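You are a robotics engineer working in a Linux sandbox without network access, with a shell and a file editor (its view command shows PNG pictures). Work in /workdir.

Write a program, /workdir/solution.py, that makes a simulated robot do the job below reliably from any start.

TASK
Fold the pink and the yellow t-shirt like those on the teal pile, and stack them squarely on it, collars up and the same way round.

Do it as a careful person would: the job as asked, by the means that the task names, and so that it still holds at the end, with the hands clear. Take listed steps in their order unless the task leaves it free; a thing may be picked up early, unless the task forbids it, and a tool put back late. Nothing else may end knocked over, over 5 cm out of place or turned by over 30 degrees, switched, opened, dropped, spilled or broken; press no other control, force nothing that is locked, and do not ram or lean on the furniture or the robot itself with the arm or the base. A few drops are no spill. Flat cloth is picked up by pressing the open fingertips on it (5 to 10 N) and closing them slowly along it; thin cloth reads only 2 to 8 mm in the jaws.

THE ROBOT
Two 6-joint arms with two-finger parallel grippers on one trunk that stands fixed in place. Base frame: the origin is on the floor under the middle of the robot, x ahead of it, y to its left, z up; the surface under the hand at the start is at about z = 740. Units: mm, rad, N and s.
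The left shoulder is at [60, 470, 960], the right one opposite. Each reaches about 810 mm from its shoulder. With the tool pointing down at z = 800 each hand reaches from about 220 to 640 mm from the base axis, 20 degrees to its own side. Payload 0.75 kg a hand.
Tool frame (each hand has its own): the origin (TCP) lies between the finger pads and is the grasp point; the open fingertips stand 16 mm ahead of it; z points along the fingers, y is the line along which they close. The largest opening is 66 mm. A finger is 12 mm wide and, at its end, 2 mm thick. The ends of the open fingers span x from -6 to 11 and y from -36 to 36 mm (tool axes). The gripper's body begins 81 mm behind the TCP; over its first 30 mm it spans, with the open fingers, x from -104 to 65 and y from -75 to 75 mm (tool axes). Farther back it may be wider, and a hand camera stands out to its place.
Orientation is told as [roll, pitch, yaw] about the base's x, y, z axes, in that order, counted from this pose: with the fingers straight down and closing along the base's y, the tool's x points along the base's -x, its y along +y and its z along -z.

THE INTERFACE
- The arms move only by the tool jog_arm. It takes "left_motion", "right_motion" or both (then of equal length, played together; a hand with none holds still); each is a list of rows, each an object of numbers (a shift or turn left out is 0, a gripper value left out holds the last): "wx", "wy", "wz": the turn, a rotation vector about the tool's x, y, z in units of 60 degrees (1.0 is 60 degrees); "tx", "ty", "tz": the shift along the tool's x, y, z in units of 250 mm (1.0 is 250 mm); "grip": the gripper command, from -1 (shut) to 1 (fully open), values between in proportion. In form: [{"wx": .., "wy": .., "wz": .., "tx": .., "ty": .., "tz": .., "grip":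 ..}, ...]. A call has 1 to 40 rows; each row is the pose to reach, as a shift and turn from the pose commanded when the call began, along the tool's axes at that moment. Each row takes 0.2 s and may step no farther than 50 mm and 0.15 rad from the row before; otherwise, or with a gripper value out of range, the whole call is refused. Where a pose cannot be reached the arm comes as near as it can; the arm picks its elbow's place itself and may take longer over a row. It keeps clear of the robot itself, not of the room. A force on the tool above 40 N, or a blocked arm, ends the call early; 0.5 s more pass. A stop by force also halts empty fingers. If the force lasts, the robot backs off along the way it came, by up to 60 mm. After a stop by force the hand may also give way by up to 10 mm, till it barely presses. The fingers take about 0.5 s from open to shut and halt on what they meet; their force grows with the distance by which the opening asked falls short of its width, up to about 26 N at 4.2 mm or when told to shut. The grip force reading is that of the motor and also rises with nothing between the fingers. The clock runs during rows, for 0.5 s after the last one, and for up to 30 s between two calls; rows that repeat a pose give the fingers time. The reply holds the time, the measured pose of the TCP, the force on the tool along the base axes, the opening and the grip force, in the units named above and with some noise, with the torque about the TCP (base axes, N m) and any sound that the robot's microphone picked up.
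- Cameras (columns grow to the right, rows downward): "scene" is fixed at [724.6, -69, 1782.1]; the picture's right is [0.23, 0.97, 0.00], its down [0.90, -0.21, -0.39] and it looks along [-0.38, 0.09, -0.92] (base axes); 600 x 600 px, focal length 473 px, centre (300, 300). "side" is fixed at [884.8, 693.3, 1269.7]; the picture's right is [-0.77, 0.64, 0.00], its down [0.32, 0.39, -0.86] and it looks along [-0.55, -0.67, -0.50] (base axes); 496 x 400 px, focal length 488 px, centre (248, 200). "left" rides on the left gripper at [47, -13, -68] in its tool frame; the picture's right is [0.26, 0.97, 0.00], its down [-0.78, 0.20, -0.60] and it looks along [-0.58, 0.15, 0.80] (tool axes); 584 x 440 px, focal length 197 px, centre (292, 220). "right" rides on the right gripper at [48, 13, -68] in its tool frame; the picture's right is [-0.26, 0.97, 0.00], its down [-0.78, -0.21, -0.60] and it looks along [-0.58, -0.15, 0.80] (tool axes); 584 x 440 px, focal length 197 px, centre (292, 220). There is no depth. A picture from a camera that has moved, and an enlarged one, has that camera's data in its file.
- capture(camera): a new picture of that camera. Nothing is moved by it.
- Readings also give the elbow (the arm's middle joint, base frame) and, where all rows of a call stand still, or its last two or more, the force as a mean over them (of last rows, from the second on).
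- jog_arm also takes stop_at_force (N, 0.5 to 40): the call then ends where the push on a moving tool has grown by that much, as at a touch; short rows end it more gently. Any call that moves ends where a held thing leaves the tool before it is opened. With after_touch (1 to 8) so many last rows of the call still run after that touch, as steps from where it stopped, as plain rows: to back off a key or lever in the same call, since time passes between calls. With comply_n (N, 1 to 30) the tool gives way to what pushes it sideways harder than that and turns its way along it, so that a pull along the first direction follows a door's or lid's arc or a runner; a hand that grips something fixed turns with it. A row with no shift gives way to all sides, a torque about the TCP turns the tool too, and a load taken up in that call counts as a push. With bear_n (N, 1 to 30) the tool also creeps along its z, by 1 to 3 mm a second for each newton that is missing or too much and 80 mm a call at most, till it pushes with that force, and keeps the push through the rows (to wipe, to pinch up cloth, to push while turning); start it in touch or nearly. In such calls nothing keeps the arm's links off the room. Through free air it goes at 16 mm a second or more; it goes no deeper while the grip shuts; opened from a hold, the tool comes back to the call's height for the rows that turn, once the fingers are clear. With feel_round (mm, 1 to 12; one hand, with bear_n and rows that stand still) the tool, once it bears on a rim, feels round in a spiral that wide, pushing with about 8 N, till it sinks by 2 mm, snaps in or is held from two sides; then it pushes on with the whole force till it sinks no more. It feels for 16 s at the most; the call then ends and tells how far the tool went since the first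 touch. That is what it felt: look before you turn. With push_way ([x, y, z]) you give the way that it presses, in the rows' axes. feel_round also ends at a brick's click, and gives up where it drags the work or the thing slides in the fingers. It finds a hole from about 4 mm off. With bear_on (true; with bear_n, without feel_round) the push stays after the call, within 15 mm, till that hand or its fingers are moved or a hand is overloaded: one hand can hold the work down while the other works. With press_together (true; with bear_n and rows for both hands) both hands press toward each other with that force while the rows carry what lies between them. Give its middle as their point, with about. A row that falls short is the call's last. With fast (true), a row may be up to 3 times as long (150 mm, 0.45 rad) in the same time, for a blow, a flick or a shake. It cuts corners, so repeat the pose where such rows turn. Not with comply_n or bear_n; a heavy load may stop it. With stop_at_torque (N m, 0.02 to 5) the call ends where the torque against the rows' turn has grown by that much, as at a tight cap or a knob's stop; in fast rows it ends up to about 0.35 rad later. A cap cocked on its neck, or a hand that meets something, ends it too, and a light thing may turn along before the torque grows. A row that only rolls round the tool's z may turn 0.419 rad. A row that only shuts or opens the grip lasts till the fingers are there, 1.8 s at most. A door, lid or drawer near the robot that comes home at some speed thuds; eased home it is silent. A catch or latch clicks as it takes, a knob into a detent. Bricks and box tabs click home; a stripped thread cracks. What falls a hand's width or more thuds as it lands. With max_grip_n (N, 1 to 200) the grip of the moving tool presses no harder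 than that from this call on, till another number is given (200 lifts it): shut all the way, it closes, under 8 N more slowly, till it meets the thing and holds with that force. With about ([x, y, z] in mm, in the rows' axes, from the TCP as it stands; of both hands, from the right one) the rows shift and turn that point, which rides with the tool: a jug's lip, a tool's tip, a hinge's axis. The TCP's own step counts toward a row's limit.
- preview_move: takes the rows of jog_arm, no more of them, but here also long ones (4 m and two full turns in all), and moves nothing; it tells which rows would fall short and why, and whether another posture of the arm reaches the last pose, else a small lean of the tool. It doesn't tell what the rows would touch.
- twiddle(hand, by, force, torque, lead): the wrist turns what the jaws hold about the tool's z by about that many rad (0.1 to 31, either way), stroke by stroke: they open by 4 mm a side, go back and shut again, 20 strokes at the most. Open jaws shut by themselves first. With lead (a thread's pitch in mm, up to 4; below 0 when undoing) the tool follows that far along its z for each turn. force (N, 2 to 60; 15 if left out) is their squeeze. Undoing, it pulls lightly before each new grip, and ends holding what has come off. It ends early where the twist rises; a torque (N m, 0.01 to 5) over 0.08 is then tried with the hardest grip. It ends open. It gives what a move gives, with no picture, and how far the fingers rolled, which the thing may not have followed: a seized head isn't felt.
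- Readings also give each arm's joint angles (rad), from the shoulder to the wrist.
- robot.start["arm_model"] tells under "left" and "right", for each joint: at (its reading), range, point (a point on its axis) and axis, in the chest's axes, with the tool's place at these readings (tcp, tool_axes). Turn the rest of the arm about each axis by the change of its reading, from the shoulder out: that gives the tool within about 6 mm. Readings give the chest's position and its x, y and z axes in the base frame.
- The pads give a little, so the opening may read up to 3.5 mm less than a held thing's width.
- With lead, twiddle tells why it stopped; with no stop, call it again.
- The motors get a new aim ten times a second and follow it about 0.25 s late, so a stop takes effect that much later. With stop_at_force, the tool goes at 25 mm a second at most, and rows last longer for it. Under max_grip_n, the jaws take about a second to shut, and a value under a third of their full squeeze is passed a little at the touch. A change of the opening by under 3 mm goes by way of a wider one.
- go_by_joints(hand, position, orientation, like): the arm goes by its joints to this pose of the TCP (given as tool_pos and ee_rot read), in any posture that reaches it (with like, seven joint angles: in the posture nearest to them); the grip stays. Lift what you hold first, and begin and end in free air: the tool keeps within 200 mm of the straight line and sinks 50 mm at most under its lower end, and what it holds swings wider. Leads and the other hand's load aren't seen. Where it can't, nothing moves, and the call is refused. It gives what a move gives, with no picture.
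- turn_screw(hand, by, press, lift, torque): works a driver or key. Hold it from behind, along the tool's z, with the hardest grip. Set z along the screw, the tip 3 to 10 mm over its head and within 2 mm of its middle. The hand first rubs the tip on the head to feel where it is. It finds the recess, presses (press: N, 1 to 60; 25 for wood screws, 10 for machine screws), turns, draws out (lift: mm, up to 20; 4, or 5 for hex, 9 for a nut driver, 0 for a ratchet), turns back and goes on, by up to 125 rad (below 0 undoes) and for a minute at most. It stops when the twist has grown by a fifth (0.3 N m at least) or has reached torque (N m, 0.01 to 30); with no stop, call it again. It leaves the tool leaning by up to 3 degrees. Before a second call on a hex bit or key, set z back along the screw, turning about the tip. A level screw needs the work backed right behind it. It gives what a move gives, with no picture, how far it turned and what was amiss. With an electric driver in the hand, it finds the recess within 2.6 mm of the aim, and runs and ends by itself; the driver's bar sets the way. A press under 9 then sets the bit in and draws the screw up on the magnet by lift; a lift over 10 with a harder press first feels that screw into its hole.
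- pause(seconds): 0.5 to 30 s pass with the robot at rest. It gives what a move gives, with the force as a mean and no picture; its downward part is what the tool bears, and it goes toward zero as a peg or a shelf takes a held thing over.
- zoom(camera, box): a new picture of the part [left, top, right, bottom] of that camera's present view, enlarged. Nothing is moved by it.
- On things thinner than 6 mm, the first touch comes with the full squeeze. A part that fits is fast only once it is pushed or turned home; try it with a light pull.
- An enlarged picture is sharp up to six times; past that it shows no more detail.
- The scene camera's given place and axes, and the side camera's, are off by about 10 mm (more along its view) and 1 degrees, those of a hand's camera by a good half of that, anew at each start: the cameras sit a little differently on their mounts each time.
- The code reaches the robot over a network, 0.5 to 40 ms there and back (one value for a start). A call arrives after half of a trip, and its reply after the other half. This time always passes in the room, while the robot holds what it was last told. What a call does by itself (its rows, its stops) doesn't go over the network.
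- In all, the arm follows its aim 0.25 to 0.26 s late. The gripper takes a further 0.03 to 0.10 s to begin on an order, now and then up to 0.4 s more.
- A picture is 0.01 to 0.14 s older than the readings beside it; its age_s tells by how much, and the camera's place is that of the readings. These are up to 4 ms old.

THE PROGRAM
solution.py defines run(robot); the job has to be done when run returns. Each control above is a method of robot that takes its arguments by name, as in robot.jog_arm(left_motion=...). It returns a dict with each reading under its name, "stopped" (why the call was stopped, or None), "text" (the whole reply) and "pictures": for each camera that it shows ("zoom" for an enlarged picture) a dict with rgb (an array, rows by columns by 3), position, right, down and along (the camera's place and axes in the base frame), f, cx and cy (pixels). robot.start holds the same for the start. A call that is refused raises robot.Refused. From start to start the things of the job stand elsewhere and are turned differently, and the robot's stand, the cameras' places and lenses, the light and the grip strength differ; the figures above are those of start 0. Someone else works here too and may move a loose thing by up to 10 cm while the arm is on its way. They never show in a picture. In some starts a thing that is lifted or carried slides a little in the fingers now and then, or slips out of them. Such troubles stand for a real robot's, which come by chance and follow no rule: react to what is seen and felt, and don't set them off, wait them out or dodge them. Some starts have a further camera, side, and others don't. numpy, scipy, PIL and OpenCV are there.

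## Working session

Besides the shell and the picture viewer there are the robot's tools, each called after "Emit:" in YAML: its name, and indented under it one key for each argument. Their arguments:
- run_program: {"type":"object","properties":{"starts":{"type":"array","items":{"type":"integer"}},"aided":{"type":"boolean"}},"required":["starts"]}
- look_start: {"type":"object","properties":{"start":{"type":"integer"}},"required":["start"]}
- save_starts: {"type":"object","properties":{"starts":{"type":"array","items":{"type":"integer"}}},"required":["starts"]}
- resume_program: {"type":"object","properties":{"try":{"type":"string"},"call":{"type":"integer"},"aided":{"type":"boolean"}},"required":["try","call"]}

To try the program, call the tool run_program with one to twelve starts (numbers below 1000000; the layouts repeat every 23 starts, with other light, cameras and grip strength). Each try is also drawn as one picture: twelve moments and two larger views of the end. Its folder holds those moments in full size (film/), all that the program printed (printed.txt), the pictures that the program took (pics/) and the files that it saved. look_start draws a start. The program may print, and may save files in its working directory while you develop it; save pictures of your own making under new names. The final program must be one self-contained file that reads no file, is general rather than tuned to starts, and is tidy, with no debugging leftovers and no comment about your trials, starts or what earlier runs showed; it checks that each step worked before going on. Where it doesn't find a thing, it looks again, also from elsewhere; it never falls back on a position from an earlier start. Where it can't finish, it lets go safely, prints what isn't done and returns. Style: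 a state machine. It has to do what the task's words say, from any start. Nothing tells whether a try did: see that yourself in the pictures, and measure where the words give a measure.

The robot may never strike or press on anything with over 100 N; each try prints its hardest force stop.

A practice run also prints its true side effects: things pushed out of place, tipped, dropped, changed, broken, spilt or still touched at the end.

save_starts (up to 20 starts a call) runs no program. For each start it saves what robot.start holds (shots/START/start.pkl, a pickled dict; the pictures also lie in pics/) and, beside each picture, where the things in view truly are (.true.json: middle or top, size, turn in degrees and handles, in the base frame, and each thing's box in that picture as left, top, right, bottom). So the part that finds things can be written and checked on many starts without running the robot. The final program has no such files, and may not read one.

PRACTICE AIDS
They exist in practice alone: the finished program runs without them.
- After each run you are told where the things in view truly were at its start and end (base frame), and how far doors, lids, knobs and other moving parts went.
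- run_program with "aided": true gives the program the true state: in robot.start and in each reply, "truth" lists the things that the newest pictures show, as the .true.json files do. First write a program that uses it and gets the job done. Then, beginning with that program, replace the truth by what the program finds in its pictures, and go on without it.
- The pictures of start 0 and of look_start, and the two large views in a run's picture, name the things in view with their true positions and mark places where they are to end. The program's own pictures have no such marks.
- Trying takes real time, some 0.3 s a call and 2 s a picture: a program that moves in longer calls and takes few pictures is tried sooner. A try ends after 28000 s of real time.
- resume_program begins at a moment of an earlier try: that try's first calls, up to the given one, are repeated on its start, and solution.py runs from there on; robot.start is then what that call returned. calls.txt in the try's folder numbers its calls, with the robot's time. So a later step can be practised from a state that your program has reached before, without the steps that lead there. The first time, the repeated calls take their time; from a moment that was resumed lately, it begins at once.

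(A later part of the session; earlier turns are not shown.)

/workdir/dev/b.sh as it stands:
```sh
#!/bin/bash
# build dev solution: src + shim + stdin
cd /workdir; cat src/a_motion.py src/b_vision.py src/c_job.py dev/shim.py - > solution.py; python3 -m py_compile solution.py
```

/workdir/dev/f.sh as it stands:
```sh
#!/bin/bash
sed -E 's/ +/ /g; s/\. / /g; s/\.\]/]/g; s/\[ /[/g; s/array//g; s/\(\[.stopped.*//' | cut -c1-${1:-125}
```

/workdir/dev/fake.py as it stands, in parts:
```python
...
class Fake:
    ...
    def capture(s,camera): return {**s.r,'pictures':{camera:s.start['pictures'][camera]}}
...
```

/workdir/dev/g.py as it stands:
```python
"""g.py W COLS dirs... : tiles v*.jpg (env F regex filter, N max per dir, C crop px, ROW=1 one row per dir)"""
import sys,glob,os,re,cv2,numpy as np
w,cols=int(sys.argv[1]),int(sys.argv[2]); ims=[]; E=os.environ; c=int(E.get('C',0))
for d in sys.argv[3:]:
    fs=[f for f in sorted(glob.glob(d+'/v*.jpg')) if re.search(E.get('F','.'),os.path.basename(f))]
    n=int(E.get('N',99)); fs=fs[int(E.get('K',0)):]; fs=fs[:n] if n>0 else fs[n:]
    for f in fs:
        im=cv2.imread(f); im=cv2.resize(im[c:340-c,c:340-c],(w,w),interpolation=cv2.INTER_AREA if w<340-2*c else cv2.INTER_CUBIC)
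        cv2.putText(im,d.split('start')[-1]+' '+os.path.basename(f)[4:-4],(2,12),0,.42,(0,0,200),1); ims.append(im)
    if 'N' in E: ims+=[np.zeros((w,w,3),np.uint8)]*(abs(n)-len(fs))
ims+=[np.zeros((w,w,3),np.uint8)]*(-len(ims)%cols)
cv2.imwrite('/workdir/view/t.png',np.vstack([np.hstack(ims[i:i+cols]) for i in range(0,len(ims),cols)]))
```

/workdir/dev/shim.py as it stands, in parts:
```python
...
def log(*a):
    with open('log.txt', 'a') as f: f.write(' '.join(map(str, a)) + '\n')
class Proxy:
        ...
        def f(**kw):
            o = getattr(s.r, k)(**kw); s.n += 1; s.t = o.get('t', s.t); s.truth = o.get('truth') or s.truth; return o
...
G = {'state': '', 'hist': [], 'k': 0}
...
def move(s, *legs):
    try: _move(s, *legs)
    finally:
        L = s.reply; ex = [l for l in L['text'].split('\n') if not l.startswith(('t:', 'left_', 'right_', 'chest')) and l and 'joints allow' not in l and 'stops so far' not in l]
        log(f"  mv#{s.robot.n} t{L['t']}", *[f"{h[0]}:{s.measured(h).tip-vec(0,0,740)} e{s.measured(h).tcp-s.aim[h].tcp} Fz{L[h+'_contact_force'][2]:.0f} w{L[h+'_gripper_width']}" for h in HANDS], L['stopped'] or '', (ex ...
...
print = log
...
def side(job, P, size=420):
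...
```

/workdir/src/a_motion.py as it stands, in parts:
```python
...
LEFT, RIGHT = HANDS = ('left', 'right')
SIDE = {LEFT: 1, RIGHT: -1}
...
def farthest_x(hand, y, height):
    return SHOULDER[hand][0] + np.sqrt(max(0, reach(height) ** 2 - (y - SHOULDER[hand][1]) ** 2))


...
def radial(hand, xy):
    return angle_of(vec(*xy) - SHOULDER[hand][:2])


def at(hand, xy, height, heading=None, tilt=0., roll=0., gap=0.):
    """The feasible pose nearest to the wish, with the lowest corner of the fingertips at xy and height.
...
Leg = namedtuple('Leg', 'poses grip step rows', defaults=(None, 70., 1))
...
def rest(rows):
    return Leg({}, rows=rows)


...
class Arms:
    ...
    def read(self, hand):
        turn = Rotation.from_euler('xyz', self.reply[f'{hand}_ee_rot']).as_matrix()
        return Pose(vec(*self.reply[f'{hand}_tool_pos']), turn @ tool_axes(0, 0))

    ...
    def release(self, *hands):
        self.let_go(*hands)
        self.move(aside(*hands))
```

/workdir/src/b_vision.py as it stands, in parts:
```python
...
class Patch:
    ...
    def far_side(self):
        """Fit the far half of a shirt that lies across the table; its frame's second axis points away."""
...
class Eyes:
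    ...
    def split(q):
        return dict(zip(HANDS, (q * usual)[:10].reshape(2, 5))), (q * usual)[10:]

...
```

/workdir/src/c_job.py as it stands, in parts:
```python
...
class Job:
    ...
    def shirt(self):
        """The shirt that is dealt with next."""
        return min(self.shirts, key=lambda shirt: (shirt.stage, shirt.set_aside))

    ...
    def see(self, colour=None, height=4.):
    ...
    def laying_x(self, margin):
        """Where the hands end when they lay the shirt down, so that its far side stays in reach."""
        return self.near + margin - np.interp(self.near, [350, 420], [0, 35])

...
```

View /workdir/view/u.png

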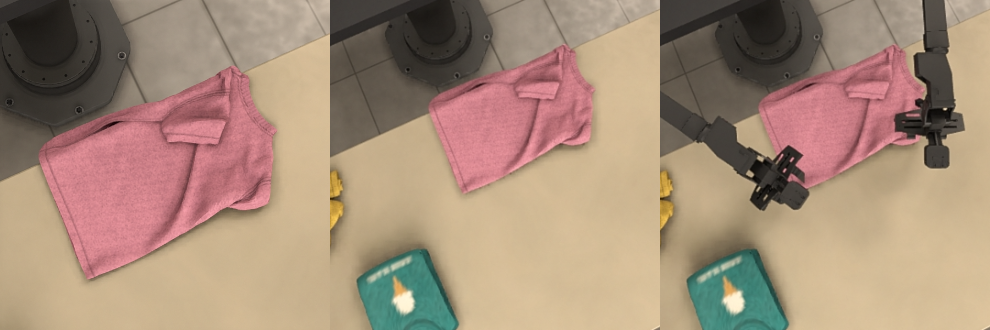

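```bash
cd /workdir
dev/b.sh <<'E'
def SETUP(job):
    arms=job.arms; G['state']='x'; half=job.shirt.span/2-6; end=job.laying_x(25); out=farthest_x(LEFT,half,400)
    def both(x,z,step=70.,rows=1): return Leg({h:at(h,(x,half*SIDE[h]),z) for h in HANDS},step=step,rows=rows)
    def fin(x=end): return Leg({h:at(h,(x,half*SIDE[h]),12,radial(h,(x,half*SIDE[h]))/2) for h in HANDS},step=40)
    def show(n):
        G['state']=n; p=job.see(); p.far_side(); T=arms.robot.truth; T=T.get('things',T) if isinstance(T,dict) else T
        log(n,[np.array(t['own_corners']).ravel() for t in T if 'pink' in t['name']])
    log('out',out,end)
    arms.move(both(out-80,390),both(out,420),rest(1)); side(job,(out,0,960),620)
    arms.move(rest(1),both(out,421,rows=10)); side(job,(out,0,960),620)
    arms.move(both(out,390),both(end+55,77,55),fin()); show('wait')
    arms.move(both(end+60,150),both(600,480),*[both(x,z,145) for x,z in ((600,480),(700,400),(700,400),(600,500),(600,500),(700,400),(700,400),(600,500),(600,500))],both(out,430),rest(6)); side(job,(out,0,960),620)
    arms.move(both(out,390),both(end+55,77,55),fin()); show('shake')
    arms.move(both(end,150),both(420,470),rest(5),both(out,420,145),rest(1),both(out,370),both(end+55,77,100),fin()); show('fling1')
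    arms.move(both(end,150),both(420,470),rest(5),both(out,420,145),rest(3),both(out,370),both(end+55,77,145),fin()); show('fling3fast')
    arms.move(both(end+60,150),both(out-80,420),both(out,420),rest(6),both(out,370),both(out-150,290,55),both(end+15,130,55),fin()); show('brush')
    arms.move(both(end+60,150),both(out-80,420),both(out,420),rest(6),both(out,390),both(end+55,77,55),both(end-20,50,40),fin(end-100)); show('drag')
    arms.move(both(end-60,120),both(end+120,260),both(end+200,300),both(end+55,77,55),fin()); show('again')
    return 'report'
E
python3 - <<'E'
import cv2,numpy as np,glob
a=[]
for s,lo,hi in((119,200,207),(118,262,272)):
    fs=[f for f in sorted(glob.glob(f'/workdir/runs/059_start{s}/pics/*_scene.png')) if lo<=int(f.split('/')[-1][:3])<=hi]; print([f.split('/')[-1] for f in fs])
    a+=[cv2.resize(cv2.imread(f)[120:480,100:560],(256,200)) for f in fs[-3:]]
cv2.imwrite('/workdir/view/u.png',np.hstack(a))
E
```

```text
['204_scene.png', '206_scene.png']
['263_scene.png', '268_scene.png']
```

View /workdir/view/u.png

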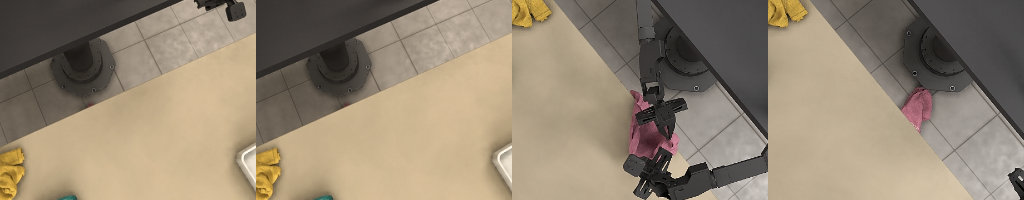

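Emit:
resume_program:
  try: "059_start118"
  call: 91
  aided: true

```text
start 118: the program ran to its end; ended at 158 s after 30 calls; force stops 0; side effects: pink shirt is still touched; picture: runs/060_start118/film.png
truly, at the start (base frame, mm): pink t-shirt middle [630.0, 354.0, 766.0], its own corners (two of the hem, then the upper outer ends) [[646.0, 345.0, 741.0], [621.0, 407.0, 741.0], [605.0, 446.0, 745.0], [684.0, 271.0, 741.0]], the middle of its top edge [647.0, 468.0, 741.0], 24% lying open; yellow t-shirt middle [550.0, -397.0, 766.0], its own corners (two of the hem, then the upper outer ends) [[535.0, -386.0, 741.0], [551.0, -451.0, 741.0], [561.0, -492.0, 745.0], [508.0, -307.0, 741.0]], the middle of its top edge [517.0, -507.0, 741.0], 24% lying open
truly, at the end (base frame, mm): pink t-shirt middle [506.0, 12.0, 746.0], its own corners (two of the hem, then the upper outer ends) [[592.0, -219.0, 742.0], [437.0, -173.0, 748.0], [503.0, 138.0, 761.0], [433.0, 72.0, 740.0]], the middle of its top edge [557.0, 202.0, 755.0], 54% lying open; yellow t-shirt middle [556.0, -518.0, 760.0], its own corners (two of the hem, then the upper outer ends) [[526.0, -501.0, 742.0], [558.0, -573.0, 741.0], [569.0, -614.0, 746.0], [512.0, -413.0, 741.0]], the middle of its top edge [527.0, -628.0, 742.0], 26% lying open
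```

```bash
cd /workdir; grep -vE "mv#|STATE|fit|not done" runs/060*/log.txt | dev/f.sh 120; rm -f view/t.png; C=10 python3 dev/g.py 230 5 runs/060_start118
```

```text
out 776.7106834513523 440.0
wait [([589., -223., 742., 432., -174., 751., 488., 136., 756., 727., 63., 743])]
shake [([566., -200., 742., 434., -172., 754., 495., 140., 756., 780., 74., 749])]
fling1 [([562., -168., 742., 432., -172., 754., 491., 144., 757., 780., 77., 750])]
fling3fast [([591., -211., 742., 435., -170., 753., 492., 144., 756., 684., 68., 741])]
brush [([538., -190., 742., 437., -169., 753., 468., 144., 745., 741., 75., 745])]
drag [([432., -199., 701., 335., -175., 747., 365., 146., 680., 540., 55., 741])]
again [([592., -219., 742., 437., -173., 748., 503., 138., 761., 433., 72., 740])]
END 157.7
```

View /workdir/view/t.png

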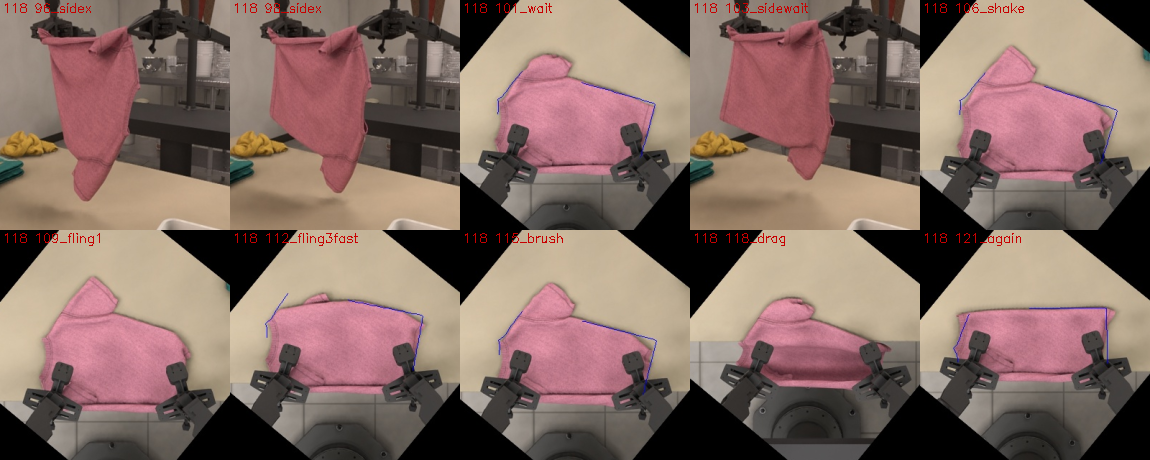

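```bash
cd /workdir && dev/b.sh <<'E'
def SETUP(job):
    arms=job.arms; G['state']='x'; half=job.shirt.span/2-6; end=job.laying_x(25); out=farthest_x(LEFT,half,400)
    def both(x,z,step=70.,rows=1,d=0,**k): return Leg({h:at(h,(x,(half+d)*SIDE[h]),z,**k) for h in HANDS},step=step,rows=rows)
    def fin(x=end): return Leg({h:at(h,(x,half*SIDE[h]),12,radial(h,(x,half*SIDE[h]))/2) for h in HANDS},step=40)
    def tr(n):
        job.eyes.capture(); T=arms.robot.truth; T=T.get('things',T) if isinstance(T,dict) else T; c=np.array([t['own_corners'] for t in T if 'pink' in t['name']][0])-[0,0,740]
        log(n,arms.robot.t,c[1],'hem',c[0],'slv',c[3])
    arms.move(both(out-80,390),both(out,420)); tr('h')
    for r in (2,7,17): arms.move(both(out,420+r*.01,rows=r)); tr('h')
    side(job,(out,-60,980),480)
    arms.move(both(out,420,d=-35,rows=8)); tr('slack'); side(job,(out,-60,980),480)
    arms.move(both(out,420,rows=3))
    for k in (0,.2,.35,.5):
        arms.move(both(out+k*(end+55-out),390-313*k,55)); tr('l')
        if k>.3: side(job,(out-80,-60,860),480)
    arms.move(both(end+55,77,55),fin()); tr('end'); arms.release(*HANDS); job.see(); side(job,(560,-60,750),480)
    return 'report'
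E
```

```text
(no output)
```

Emit:
resume_program:
  try: "059_start118"
  call: 91
  aided: true

```text
start 118: the program ran to its end; ended at 132 s after 33 calls; force stops 0; side effects: none; picture: runs/061_start118/film.png
truly, at the start (base frame, mm): pink t-shirt middle [630.0, 354.0, 766.0], its own corners (two of the hem, then the upper outer ends) [[646.0, 345.0, 741.0], [621.0, 407.0, 741.0], [605.0, 446.0, 745.0], [684.0, 271.0, 741.0]], the middle of its top edge [647.0, 468.0, 741.0], 24% lying open; yellow t-shirt middle [550.0, -397.0, 766.0], its own corners (two of the hem, then the upper outer ends) [[535.0, -386.0, 741.0], [551.0, -451.0, 741.0], [561.0, -492.0, 745.0], [508.0, -307.0, 741.0]], the middle of its top edge [517.0, -507.0, 741.0], 24% lying open
truly, at the end (base frame, mm): pink t-shirt middle [524.0, 18.0, 731.0], its own corners (two of the hem, then the upper outer ends) [[560.0, -220.0, 742.0], [433.0, -142.0, 591.0], [484.0, 133.0, 758.0], [710.0, 56.0, 741.0]], the middle of its top edge [555.0, 199.0, 742.0], 67% lying open; yellow t-shirt middle [556.0, -518.0, 760.0], its own corners (two of the hem, then the upper outer ends) [[526.0, -501.0, 742.0], [558.0, -573.0, 741.0], [569.0, -614.0, 746.0], [512.0, -413.0, 741.0]], the middle of its top edge [527.0, -628.0, 742.0], 26% lying open
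```

```bash
cd /workdir; grep -vE "mv#|STATE|fit|not done" runs/061*/log.txt | dev/f.sh 120; grep -m1 "mv#" runs/061*/log.txt | dev/f.sh 100; rm -f view/t.png; C=10 python3 dev/g.py 270 5 runs/061_start118
```

```text
h 111.6 [761 -175 414] hem [737 -27 211] slv [829 79 23]
h 112.6 [763 -175 417] hem [800 -195 198] slv [719 86 17]
h 114.5 [763 -175 417] hem [725 -210 187] slv [736 86 17]
h 118.5 [763 -174 415] hem [715 -207 186] slv [742 85 15]
slack 120.9 [755 -154 415] hem [697 -197 184] slv [734 94 8]
l 122.8 [772 -172 387] hem [721 -204 155] slv [741 85 1]
l 123.9 [720 -175 306] hem [632 -194 85] slv [733 74 1]
l 124.9 [677 -172 275] hem [598 -199 55] slv [727 72 1]
l 126.1 [635 -173 232] hem [589 -206 15] slv [722 69 1]
end 128.2 [428 -176 8] hem [579 -224 2] slv [713 60 1]
END 131.7
 mv#94 t111.6 l:[768 169 422] e[-2 -6 -6] Fz-6 w2.2 r:[765 -171 420] e[-4 4 -9] Fz-6 w3.6 
```

View /workdir/view/t.png

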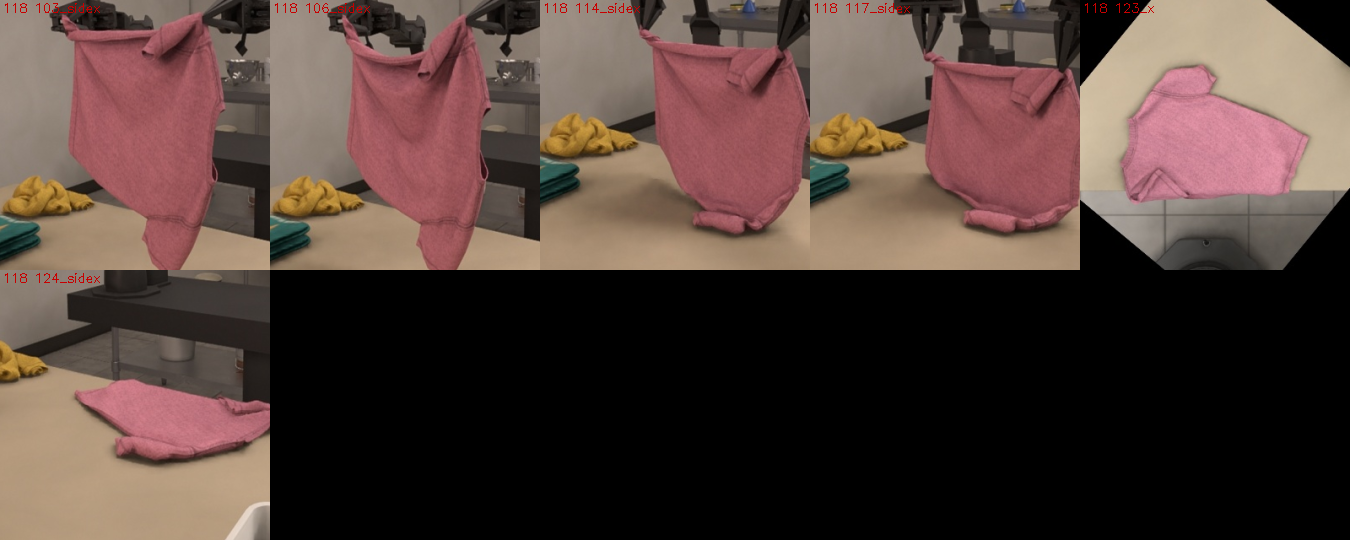

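```bash
cd /workdir
for s in 121 124; do echo == $s; grep "true" runs/059_start$s/log.txt | dev/f.sh 130; sed -n '/STATE unstack/,$p' runs/059_start$s/log.txt | head -22 | grep -v STATE | sed -E 's/l:.* r:/r:/' | dev/f.sh 60 | sed -E 's/mv#([0-9]+) t[0-9.]+//' | tr '\n' ';'; echo; done; for s in 105 109; do sed -n '/STATE return_pile/,$p' runs/058_start$s/log.txt | grep mv# | sed -n 3,5p | sed -E 's/.*r:/r:/' | dev/f.sh 60 | tr '\n' ';'; echo; done; rm -f view/t.png; F='inspect|return_pile' N=6 C=40 python3 dev/g.py 200 6 runs/059_start{121,124}
python3 - <<'E'
import glob,re,numpy as np
for f in sorted(glob.glob('/workdir/runs/05[89]*/log.txt')):
    B=open(f).read().split('STATE ')
    for b,n in zip(B,B[1:]):
        if b.startswith('halve') and n.startswith('smooth'):
            P=[np.array([np.array(x.split(),float) for x in re.findall(r'[lr]:\[(.*?)\]',l)]).mean(0) for l in b.split('\n') if 'mv#' in l]
            i=[k for k,p in enumerate(P) if p[2]>180][0]; s=np.sign(P[i][1]); m=re.findall(r'box \[(.*?)\] \S+ (\d+)x',n)
            if m: y=float(m[0][0].split()[1]); L=int(m[0][1]); print('(z%.0f K%.0f end%.0f L%d)'%(P[i][2],s*P[i][1]-(s*y-L/2),s*P[i+1][1]-(s*y-L/2),L),end=' ')
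E
```

```text
== 121
 true y[432 -190 53]top78
 true p[426 -197 74]top98 y[432 -189 50]top73
 true end y[603 -458 38]top85 t[556 -379 31] t[560 -368 10]
 pinch {'right': ([414., -160])};  r:[414 -158 119] e[1 2 7] Fz1 w35.9 ;  r:[413 -160 67] e[3 3 9] Fz4 w2.4 ;  r:[419 -154 553] e[-0 2 5] Fz-11 w2.4 ;  r:[427 -147 552] e[3 4 -3] Fz4 w2.4 ;  r:[326 93 32] e[4 -1 1] Fz2 w2.4 ;  r:[322 90 119] e[0 -4 -13] Fz-3 w0.1 ;  r:[328 -484 238] e[-2 -5 -7] Fz-4 w0.1 ; var 30;  r:[202 -756 288] e[2 4 -7] Fz-4 w0.1 ; pile [438 -171] 2.4;  r:[447 -172 116] e[1 -3 11] Fz5 w65.8 ;  r:[444 -174 52] e[3 -1 8] Fz4 w65.8 ;  r:[607 -437 42] e[-4 6 1] Fz3 w65.8 ;  r:[617 -446 41] e[-3 8 1] Fz2 w65.8 ;  r:[199 -752 286] e[-1 7 -9] Fz-4 w65.8 ; pile [507 -278] 15.3;  r:[513 -270 115] e[-2 5 9] Fz3 w65.8 ;  r:[510 -271 53] e[0 6 9] Fz5 w66.0 ;
== 124
 true y[429 -189 56]top87
 true p[426 -197 78]top110 y[429 -189 54]top81
 pinch {'right': ([410., -146])};  r:[411 -146 126] e[1 1 15] Fz1 w36.2 ;  r:[410 -146 75] e[3 3 17] Fz4 w2.1 ;  r:[410 -147 558] e[-5 -6 9] Fz-14 w2.1 ;  r:[415 -141 564] e[-5 -5 9] Fz4 w2.1 ;  r:[424 94 47] e[9 -3 14] Fz2 w2.1 ;  r:[419 93 127] e[4 -4 -7] Fz-1 w0.0 ;  r:[331 -478 247] e[1 2 2] Fz-3 w0.0 ; var 70;  r:[197 -760 291] e[-4 -1 -4] Fz-4 w0.0 ; pile [428 -175] -9.5;  r:[438 -171 122] e[2 2 16] Fz4 w66.1 ;  r:[437 -173 63] e[5 4 18] Fz5 w66.1 ;  r:[758 -398 46] e[-1 -1 12] Fz2 w66.1 ;  r:[777 -388 52] e[2 6 17] Fz3 w66.1 ;  r:[196 -759 289] e[-4 0 -6] Fz-3 w66.1 ; pile [501 -234] -7.5;  r:[510 -229 123] e[2 2 17] Fz4 w66.1 ;  r:[507 -232 61] e[4 3 17] Fz4 w66.1 ;
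r:[437 -167 55] e[5 6 14] Fz9 w66.1 ;r:[661 -367 55] e[4 26 19] Fz14 w65.1 ;r:[670 -385 55] e[5 30 20] Fz13 w65.1 ;
r:[448 -149 55] e[5 6 14] Fz13 w65.9 ;r:[729 -390 54] e[5 35 22] Fz14 w65.3 ;r:[740 -413 54] e[8 42 22] Fz16 w65.0 ;
(z228 K251 end97 L209) (z225 K264 end92 L203) (z227 K254 end88 L197) (z224 K258 end88 L209) (z222 K270 end96 L209) (z216 K267 end88 L189) (z214 K278 end85 L183) (z226 K236 end92 L193) (z228 K240 end85 L189) (z224 K246 end91 L195) (z230 K245 end88 L199) (z217 K122 end116 L93) (z222 K238 end82 L187) (z214 K268 end96 L202) (z224 K262 end93 L195) (z230 K258 end92 L202) (z215 K272 end92 L204) (z218 K256 end90 L193) (z226 K256 end89 L197) (z224 K271 end96 L211) 
```

View /workdir/view/t.png

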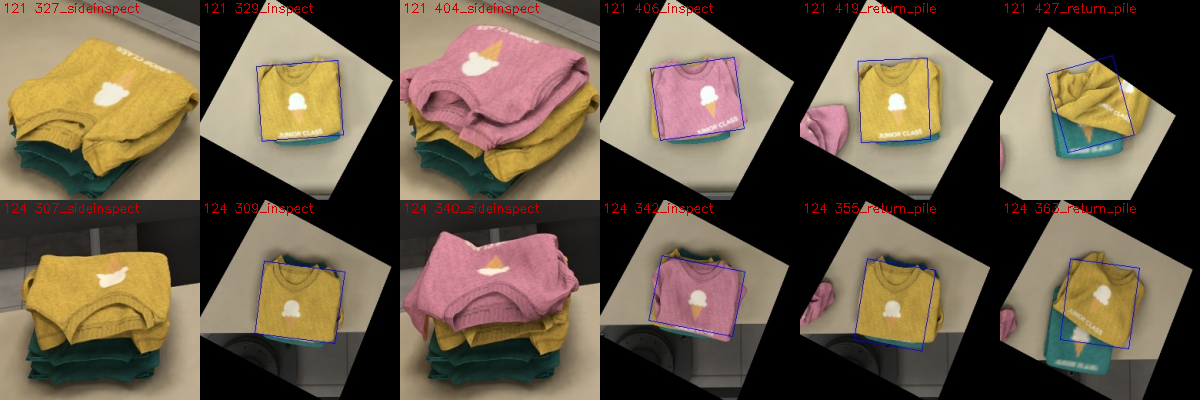

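```bash
cd /workdir; wc -l src/*.py; cat src/a_motion.py
```

```text
  320 src/a_motion.py
  310 src/b_vision.py
  669 src/c_job.py
 1299 total
"""Fold the pink and the yellow t-shirt and stack them on the teal pile.

Each shirt is shaken out, laid flat across the table, folded in from both sides
and halved. The pile is then slid to where both hands reach it, the folded
shirts are turned over onto it, and it is slid back to its place.
Lengths are in mm, angles in degrees, and heights count from the table top.
"""
from collections import Counter, namedtuple

import cv2
import numpy as np
from scipy import ndimage
from scipy.optimize import least_squares
from scipy.spatial import cKDTree
from scipy.spatial.transform import Rotation, Slerp

LEFT, RIGHT = HANDS = ('left', 'right')
SIDE = {LEFT: 1, RIGHT: -1}
OTHER = {LEFT: RIGHT, RIGHT: LEFT}
TABLE_Z = 740.


class Mishap(Exception):
    """A step did not go as planned."""


def vec(*values):
    return np.array(values, float)


def norm(v):
    return np.linalg.norm(v, axis=-1)


def unit(v):
    return v / (norm(v) + 1e-9)


def toward(angle):
    return vec(np.cos(np.radians(angle)), np.sin(np.radians(angle)))


def angle_of(v):
    return np.degrees(np.arctan2(v[1], v[0]))


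def wrap(angle, period=360):
    return (angle + period / 2) % period - period / 2


# ---------------------------------------------------------------- kinematics

SHOULDER = {LEFT: vec(60, 470, 960), RIGHT: vec(60, -470, 960)}
UPPER_ARM, FOREARM, HAND, FINGERTIP, ELBOW_OFFSET = 305.9, 300., 200., 16., 0.1974
SWINGS, TILTS = (a.ravel() for a in np.meshgrid(np.arange(-90, 91, 2.), np.arange(-30, 120, 1.)))
LEANS = np.radians(sorted(np.arange(-90, 110, .5), key=abs))


class Pose(namedtuple('Pose', 'tcp axes')):
    def shifted(self, x=0., y=0., z=0.):
        return Pose(self.tcp + vec(x, y, z), self.axes)

    @property
    def tip(self):
        return self.tcp + self.axes @ vec(2.5, 0, FINGERTIP)

    @property
    def lowest(self):
        return self.tip[2] - 8.5 * abs(self.axes[2, 0])


def forearm(hand, wrist, slack=0.):
    """Whether the wrist is in reach, the arm's bearing and the forearm's angle from straight up (rad)."""
    w = wrist - SHOULDER[hand]
    radius = np.hypot(w[..., 0], w[..., 1]) + slack
    span, slope = np.hypot(radius, w[..., 2]), np.arctan2(radius, w[..., 2])

    def corner(near, far):
        return np.arccos(np.clip((near ** 2 + span ** 2 - far ** 2) / (2 * near * span), -1, 1))

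    in_reach = (span < 597) & (slope - corner(UPPER_ARM, FOREARM) - ELBOW_OFFSET < 1.2)
    return in_reach, np.arctan2(w[..., 1], w[..., 0]), slope + corner(FOREARM, UPPER_ARM)


def feasible(hand, tcp, fingers, slack=0.):
    """Whether the arm gets there without passing through a straight wrist."""
    in_reach, bearing, slope = forearm(hand, tcp - fingers * HAND, slack)
    outward = fingers[..., 0] * np.cos(bearing) + fingers[..., 1] * np.sin(bearing)
    inward = SIDE[hand] * (fingers[..., 0] * np.sin(bearing) - fingers[..., 1] * np.cos(bearing))
    bend = outward * np.cos(slope) - fingers[..., 2] * np.sin(slope)
    return in_reach & (bend + 3 * np.maximum(0, inward - .15) > .17)


def pointing(heading, tilt):
    heading, tilt = np.broadcast_arrays(np.radians(heading), np.radians(tilt))
    return np.stack([np.sin(tilt) * np.cos(heading), np.sin(tilt) * np.sin(heading), -np.cos(tilt)], -1)


def tool_axes(heading, tilt, roll=0.):
    return Rotation.from_euler('ZYZ', [heading, -tilt, roll], degrees=True).as_matrix() @ np.diag([-1., 1., -1.])


def steepest(height):
    """The tilt at which the gripper's body still clears the table."""
    return np.interp(height, [2, 40, 120], [52, 72, 120])


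def reach(height):
    """How far from its shoulder a hand's fingertips get at this height."""
    fingers = pointing(0, np.arange(30, steepest(height) + 1, 2.))
    radii = np.arange(450, 820, 2.)
    tips = vec(*SHOULDER[LEFT][:2], TABLE_Z + height) + radii[:, None, None] * vec(1, 0, 0)
    return radii[feasible(LEFT, tips - FINGERTIP * fingers, fingers, 6).any(1)].max(initial=450)


def overreach(hand, xy, height=0.):
    return norm(xy - SHOULDER[hand][:2]) - reach(height)


def farthest_x(hand, y, height):
    return SHOULDER[hand][0] + np.sqrt(max(0, reach(height) ** 2 - (y - SHOULDER[hand][1]) ** 2))


def crossing(x, height=0.):
    """How far a hand gets past the robot's middle at this x."""
    return np.sqrt(max(0, reach(height) ** 2 - (x - SHOULDER[LEFT][0]) ** 2)) - SHOULDER[LEFT][1]


def radial(hand, xy):
    return angle_of(vec(*xy) - SHOULDER[hand][:2])


def at(hand, xy, height, heading=None, tilt=0., roll=0., gap=0.):
    """The feasible pose nearest to the wish, with the lowest corner of the fingertips at xy and height.

    The fingers lean by tilt toward heading (outward from the shoulder if None); gap is the jaws' opening.
    """
    xy = vec(*xy)
    xy -= max(0, overreach(hand, xy, height)) * toward(radial(hand, xy))
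    headings = (radial(hand, xy) if heading is None else heading) + SWINGS
    tip, fingers = vec(*xy, TABLE_Z + height), pointing(headings, TILTS)
    allowed = feasible(hand, tip - FINGERTIP * fingers, fingers, 3) & (TILTS <= steepest(height) + 1)
    best = np.where(allowed, 2 * SWINGS ** 2 + (TILTS - tilt) ** 2, np.inf).argmin()
    if not allowed[best]:
        raise Mishap(f'the {hand} hand does not reach {tip.round()}')
    if abs(roll) > 165:
        _, bearing, slope = forearm(hand, tip - (HAND + FINGERTIP) * fingers[best])
        hinge = unit(np.cross(pointing(np.degrees(bearing), 180 - np.degrees(slope)), fingers[best]))
        limit = 168 + np.degrees(np.arccos(np.clip(hinge @ tool_axes(headings[best], TILTS[best])[:, 1], -1, 1)))
        roll = np.clip(roll, -limit, limit)
    axes = tool_axes(headings[best], TILTS[best], roll)
    low = np.clip(-4 * axes[2], -1, 1)
    return Pose(tip - axes @ vec(2.5 + 8.5 * low[0], gap / 2 * low[1], FINGERTIP), axes)


def with_joints_turned(hand, pose, turns):
    """The pose that results when the arm's first five joints are turned by these angles."""
    shoulder, wrist = SHOULDER[hand], pose.tcp - HAND * pose.axes[:, 2]
    bearing, slope = np.degrees(forearm(hand, wrist)[1:])
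    along, level = pointing(bearing, 180 - slope), pointing(bearing + 90, 90)
    points = shoulder, shoulder, wrist - FOREARM * along, wrist, wrist
    axes = np.stack([vec(0, 0, 1), level, level, along, unit(np.cross(along, pose.axes[:, 2]))])
    for point, turn in zip(points[::-1], Rotation.from_rotvec(axes * np.radians(turns)[:, None]).as_matrix()[::-1]):
        pose = Pose(point + turn @ (pose.tcp - point), turn @ pose.axes)
    return pose


def leaned(hand, tcp, axes):
    """The axes, leaned outward or inward by as little as makes the pose feasible."""
    if feasible(hand, tcp, axes[:, 2]):
        return axes
    turns = Rotation.from_rotvec(LEANS[:, None] * vec(*toward(radial(hand, tcp[:2]) - 90), 0))
    return turns[int(feasible(hand, tcp, turns.apply(axes[:, 2])).argmax())].as_matrix() @ axes


# -------------------------------------------------------------------- motion

SHUT, AJAR, OPEN = -1., -.3, 1.
HELD_WIDTH, TWO_LAYERS, BOTH_HALVES = .6, 1.5, 5.4
Leg = namedtuple('Leg', 'poses grip step rows', defaults=(None, 70., 1))


def raised(poses, z):
    return {hand: pose.shifted(z=z) for hand, pose in poses.items()}


def pressing(hand, xy, top, share, *posture):
    """The pose at which the soft arm presses with about share times 10 N on a thing this high, without skidding."""
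    radius = norm(xy - SHOULDER[hand][:2])
    back, down = (share * np.interp(radius, [330, 520, 700], way) for way in ([4, 6, 15], [4, 10, 19]))
    return at(hand, xy - back * toward(radial(hand, xy)), top - down, *posture)


def rest(rows):
    return Leg({}, rows=rows)


def aside(*hands):
    """A leg that clears the view of the table's middle."""
    return Leg({h: at(h, (330, 480 * SIDE[h]), 245) for h in hands}, step=120)


def parked(*hands):
    """A leg that clears the view of the whole table."""
    return Leg({h: at(h, (200, 760 * SIDE[h]), 295) for h in hands}, step=120)


def sides(frame, along, half, height, tilt, roll, gap=0., grip=None, step=50., rows=1):
    """A leg with the hands pointing at each other from both sides of the frame's first axis."""
    return Leg({h: at(h, frame.point(along, half * SIDE[h]), height, frame.angle - 85 * SIDE[h], tilt, roll * SIDE[h], gap)
                for h in HANDS}, grip, step, rows)


class Arms:
    def __init__(self, robot):
        self.robot = robot
        self.reply = robot.start
        self.offsets = {h: np.zeros(5) for h in HANDS}      # by how much each joint stands off its reading
        self.sent = {h: self.read(h) for h in HANDS}        # the last commanded poses, as the robot reckons them
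        self.aim = dict(self.sent)                          # and as they truly are

    def read(self, hand):
        turn = Rotation.from_euler('xyz', self.reply[f'{hand}_ee_rot']).as_matrix()
        return Pose(vec(*self.reply[f'{hand}_tool_pos']), turn @ tool_axes(0, 0))

    def measured(self, hand):
        return with_joints_turned(hand, self.read(hand), self.offsets[hand])

    def set_offsets(self, offsets):
        self.offsets = offsets
        self.aim = {h: with_joints_turned(h, self.sent[h], offsets[h]) for h in HANDS}

    def lag(self, hand):
        return self.measured(hand).tcp - self.aim[hand].tcp

    def span(self):
        return norm(self.measured(LEFT).tip - self.measured(RIGHT).tip)

    def support(self, hand):
        return self.reply[f'{hand}_contact_force'][2]

    def opening(self, hand):
        return self.reply[f'{hand}_gripper_width']

    def holds(self, hand):
        return HELD_WIDTH < self.opening(hand) < 19

    def holding(self):
        return [h for h in HANDS if self.holds(h)]

    def require_hold(self, *hands):
        for hand in hands:
            if not self.holds(hand):
                raise Mishap(f'the {hand} hand has lost the cloth')

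    def rows(self, legs):
        """Cut the legs into rows of (pose, grip) for every hand that they move."""
        here = {h: self.aim[h] for h in HANDS if any(h in leg.poses for leg in legs)}
        rows, fine = {h: [] for h in here}, np.linspace(0, 1, 31)
        for leg in legs:
            goal, turns, cost = {**here, **leg.poses}, {}, np.full(30, 1e-6)
            for h in here:
                way = goal[h].tcp - here[h].tcp
                plain = Slerp([0, 1], Rotation.from_matrix([here[h].axes, goal[h].axes]))(fine).as_matrix()
                turns[h] = Rotation.from_matrix(
                    [plain[0]] + [leaned(h, here[h].tcp + k * way, a) for k, a in zip(fine[1:], plain[1:])])
                turning = (turns[h][1:] * turns[h][:-1].inv()).magnitude() / (.35 if leg.step > 90 else .28)
                cost = np.maximum(cost, np.maximum(norm(way) / 30 / leg.step, turning))
            total = np.r_[0, np.cumsum(cost)]
            count = int(max(leg.rows, np.ceil(total[-1])))
            shares = np.interp(np.linspace(0, total[-1], count + 1)[1:], total, fine)
            for h in here:
                grip = leg.grip if h in leg.poses else None
                rows[h] += [(Pose(here[h].tcp + k * (goal[h].tcp - here[h].tcp), axes), grip)
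                            for k, axes in zip(shares, Slerp(fine, turns[h])(shares).as_matrix())]
                here[h] = rows[h][-1][0]
        return rows

    def encode(self, hand, pose, grip):
        origin, axes = self.sent[hand]
        shift = axes.T @ (pose.tcp - origin) / 250
        turn = Rotation.from_matrix(axes.T @ pose.axes).as_rotvec() / (np.pi / 3)
        row = dict(zip(('tx', 'ty', 'tz', 'wx', 'wy', 'wz'), map(float, (*shift, *turn))))
        return row if grip is None else {**row, 'grip': float(grip)}

    def move(self, *legs):
        rows = self.rows(legs)
        for first in range(0, max(map(len, rows.values())), 40):
            part = {h: rows[h][first:first + 40] for h in rows}
            sent = {h: [(with_joints_turned(h, pose, -self.offsets[h]), grip) for pose, grip in part[h]] for h in rows}
            motions = {f'{h}_motion': [self.encode(h, *row) for row in sent[h]] for h in rows}
            try:
                self.reply = self.robot.jog_arm(fast=True, **motions)
            except self.robot.Refused as refusal:
                raise Mishap(f'a move was refused: {refusal}') from refusal
            if self.reply['stopped'] or 'out of reach' in self.reply['text']:
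                for h in HANDS if self.reply['stopped'] else rows:
                    self.aim[h], self.sent[h] = self.measured(h), self.read(h)
                raise Mishap(f"a move ended early: {self.reply['stopped'] or 'out of reach'}")
            for h in rows:
                self.aim[h], self.sent[h] = part[h][-1][0], sent[h][-1][0]

    def let_go(self, *hands):
        """Open the hands and lift them; cloth that is still found between the fingers is shaken off."""
        poses = {h: self.aim[h] for h in hands}
        loosen = [Leg(raised(poses, 1), AJAR), Leg(raised(poses, 20), AJAR, rows=2), Leg(raised(poses, 45), .2)]
        for _ in range(3):
            self.move(*loosen, Leg(raised(poses, 100)), Leg(raised(poses, 101), SHUT))
            poses = {h: pose for h, pose in poses.items() if self.holds(h)}
            if not poses:
                return
            loosen = [Leg({h: pose.shifted(*shift) for h, pose in poses.items()}, OPEN, step=140)
                      for shift in [(0, 0, 100), (40, 0, 30), (-20, 30, 110), (0, -40, 30), (0, 0, 110), (0, 0, 20)]]
        raise Mishap('the cloth clings to the fingers')

    def release(self, *hands):
        self.let_go(*hands)
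        self.move(aside(*hands))
```

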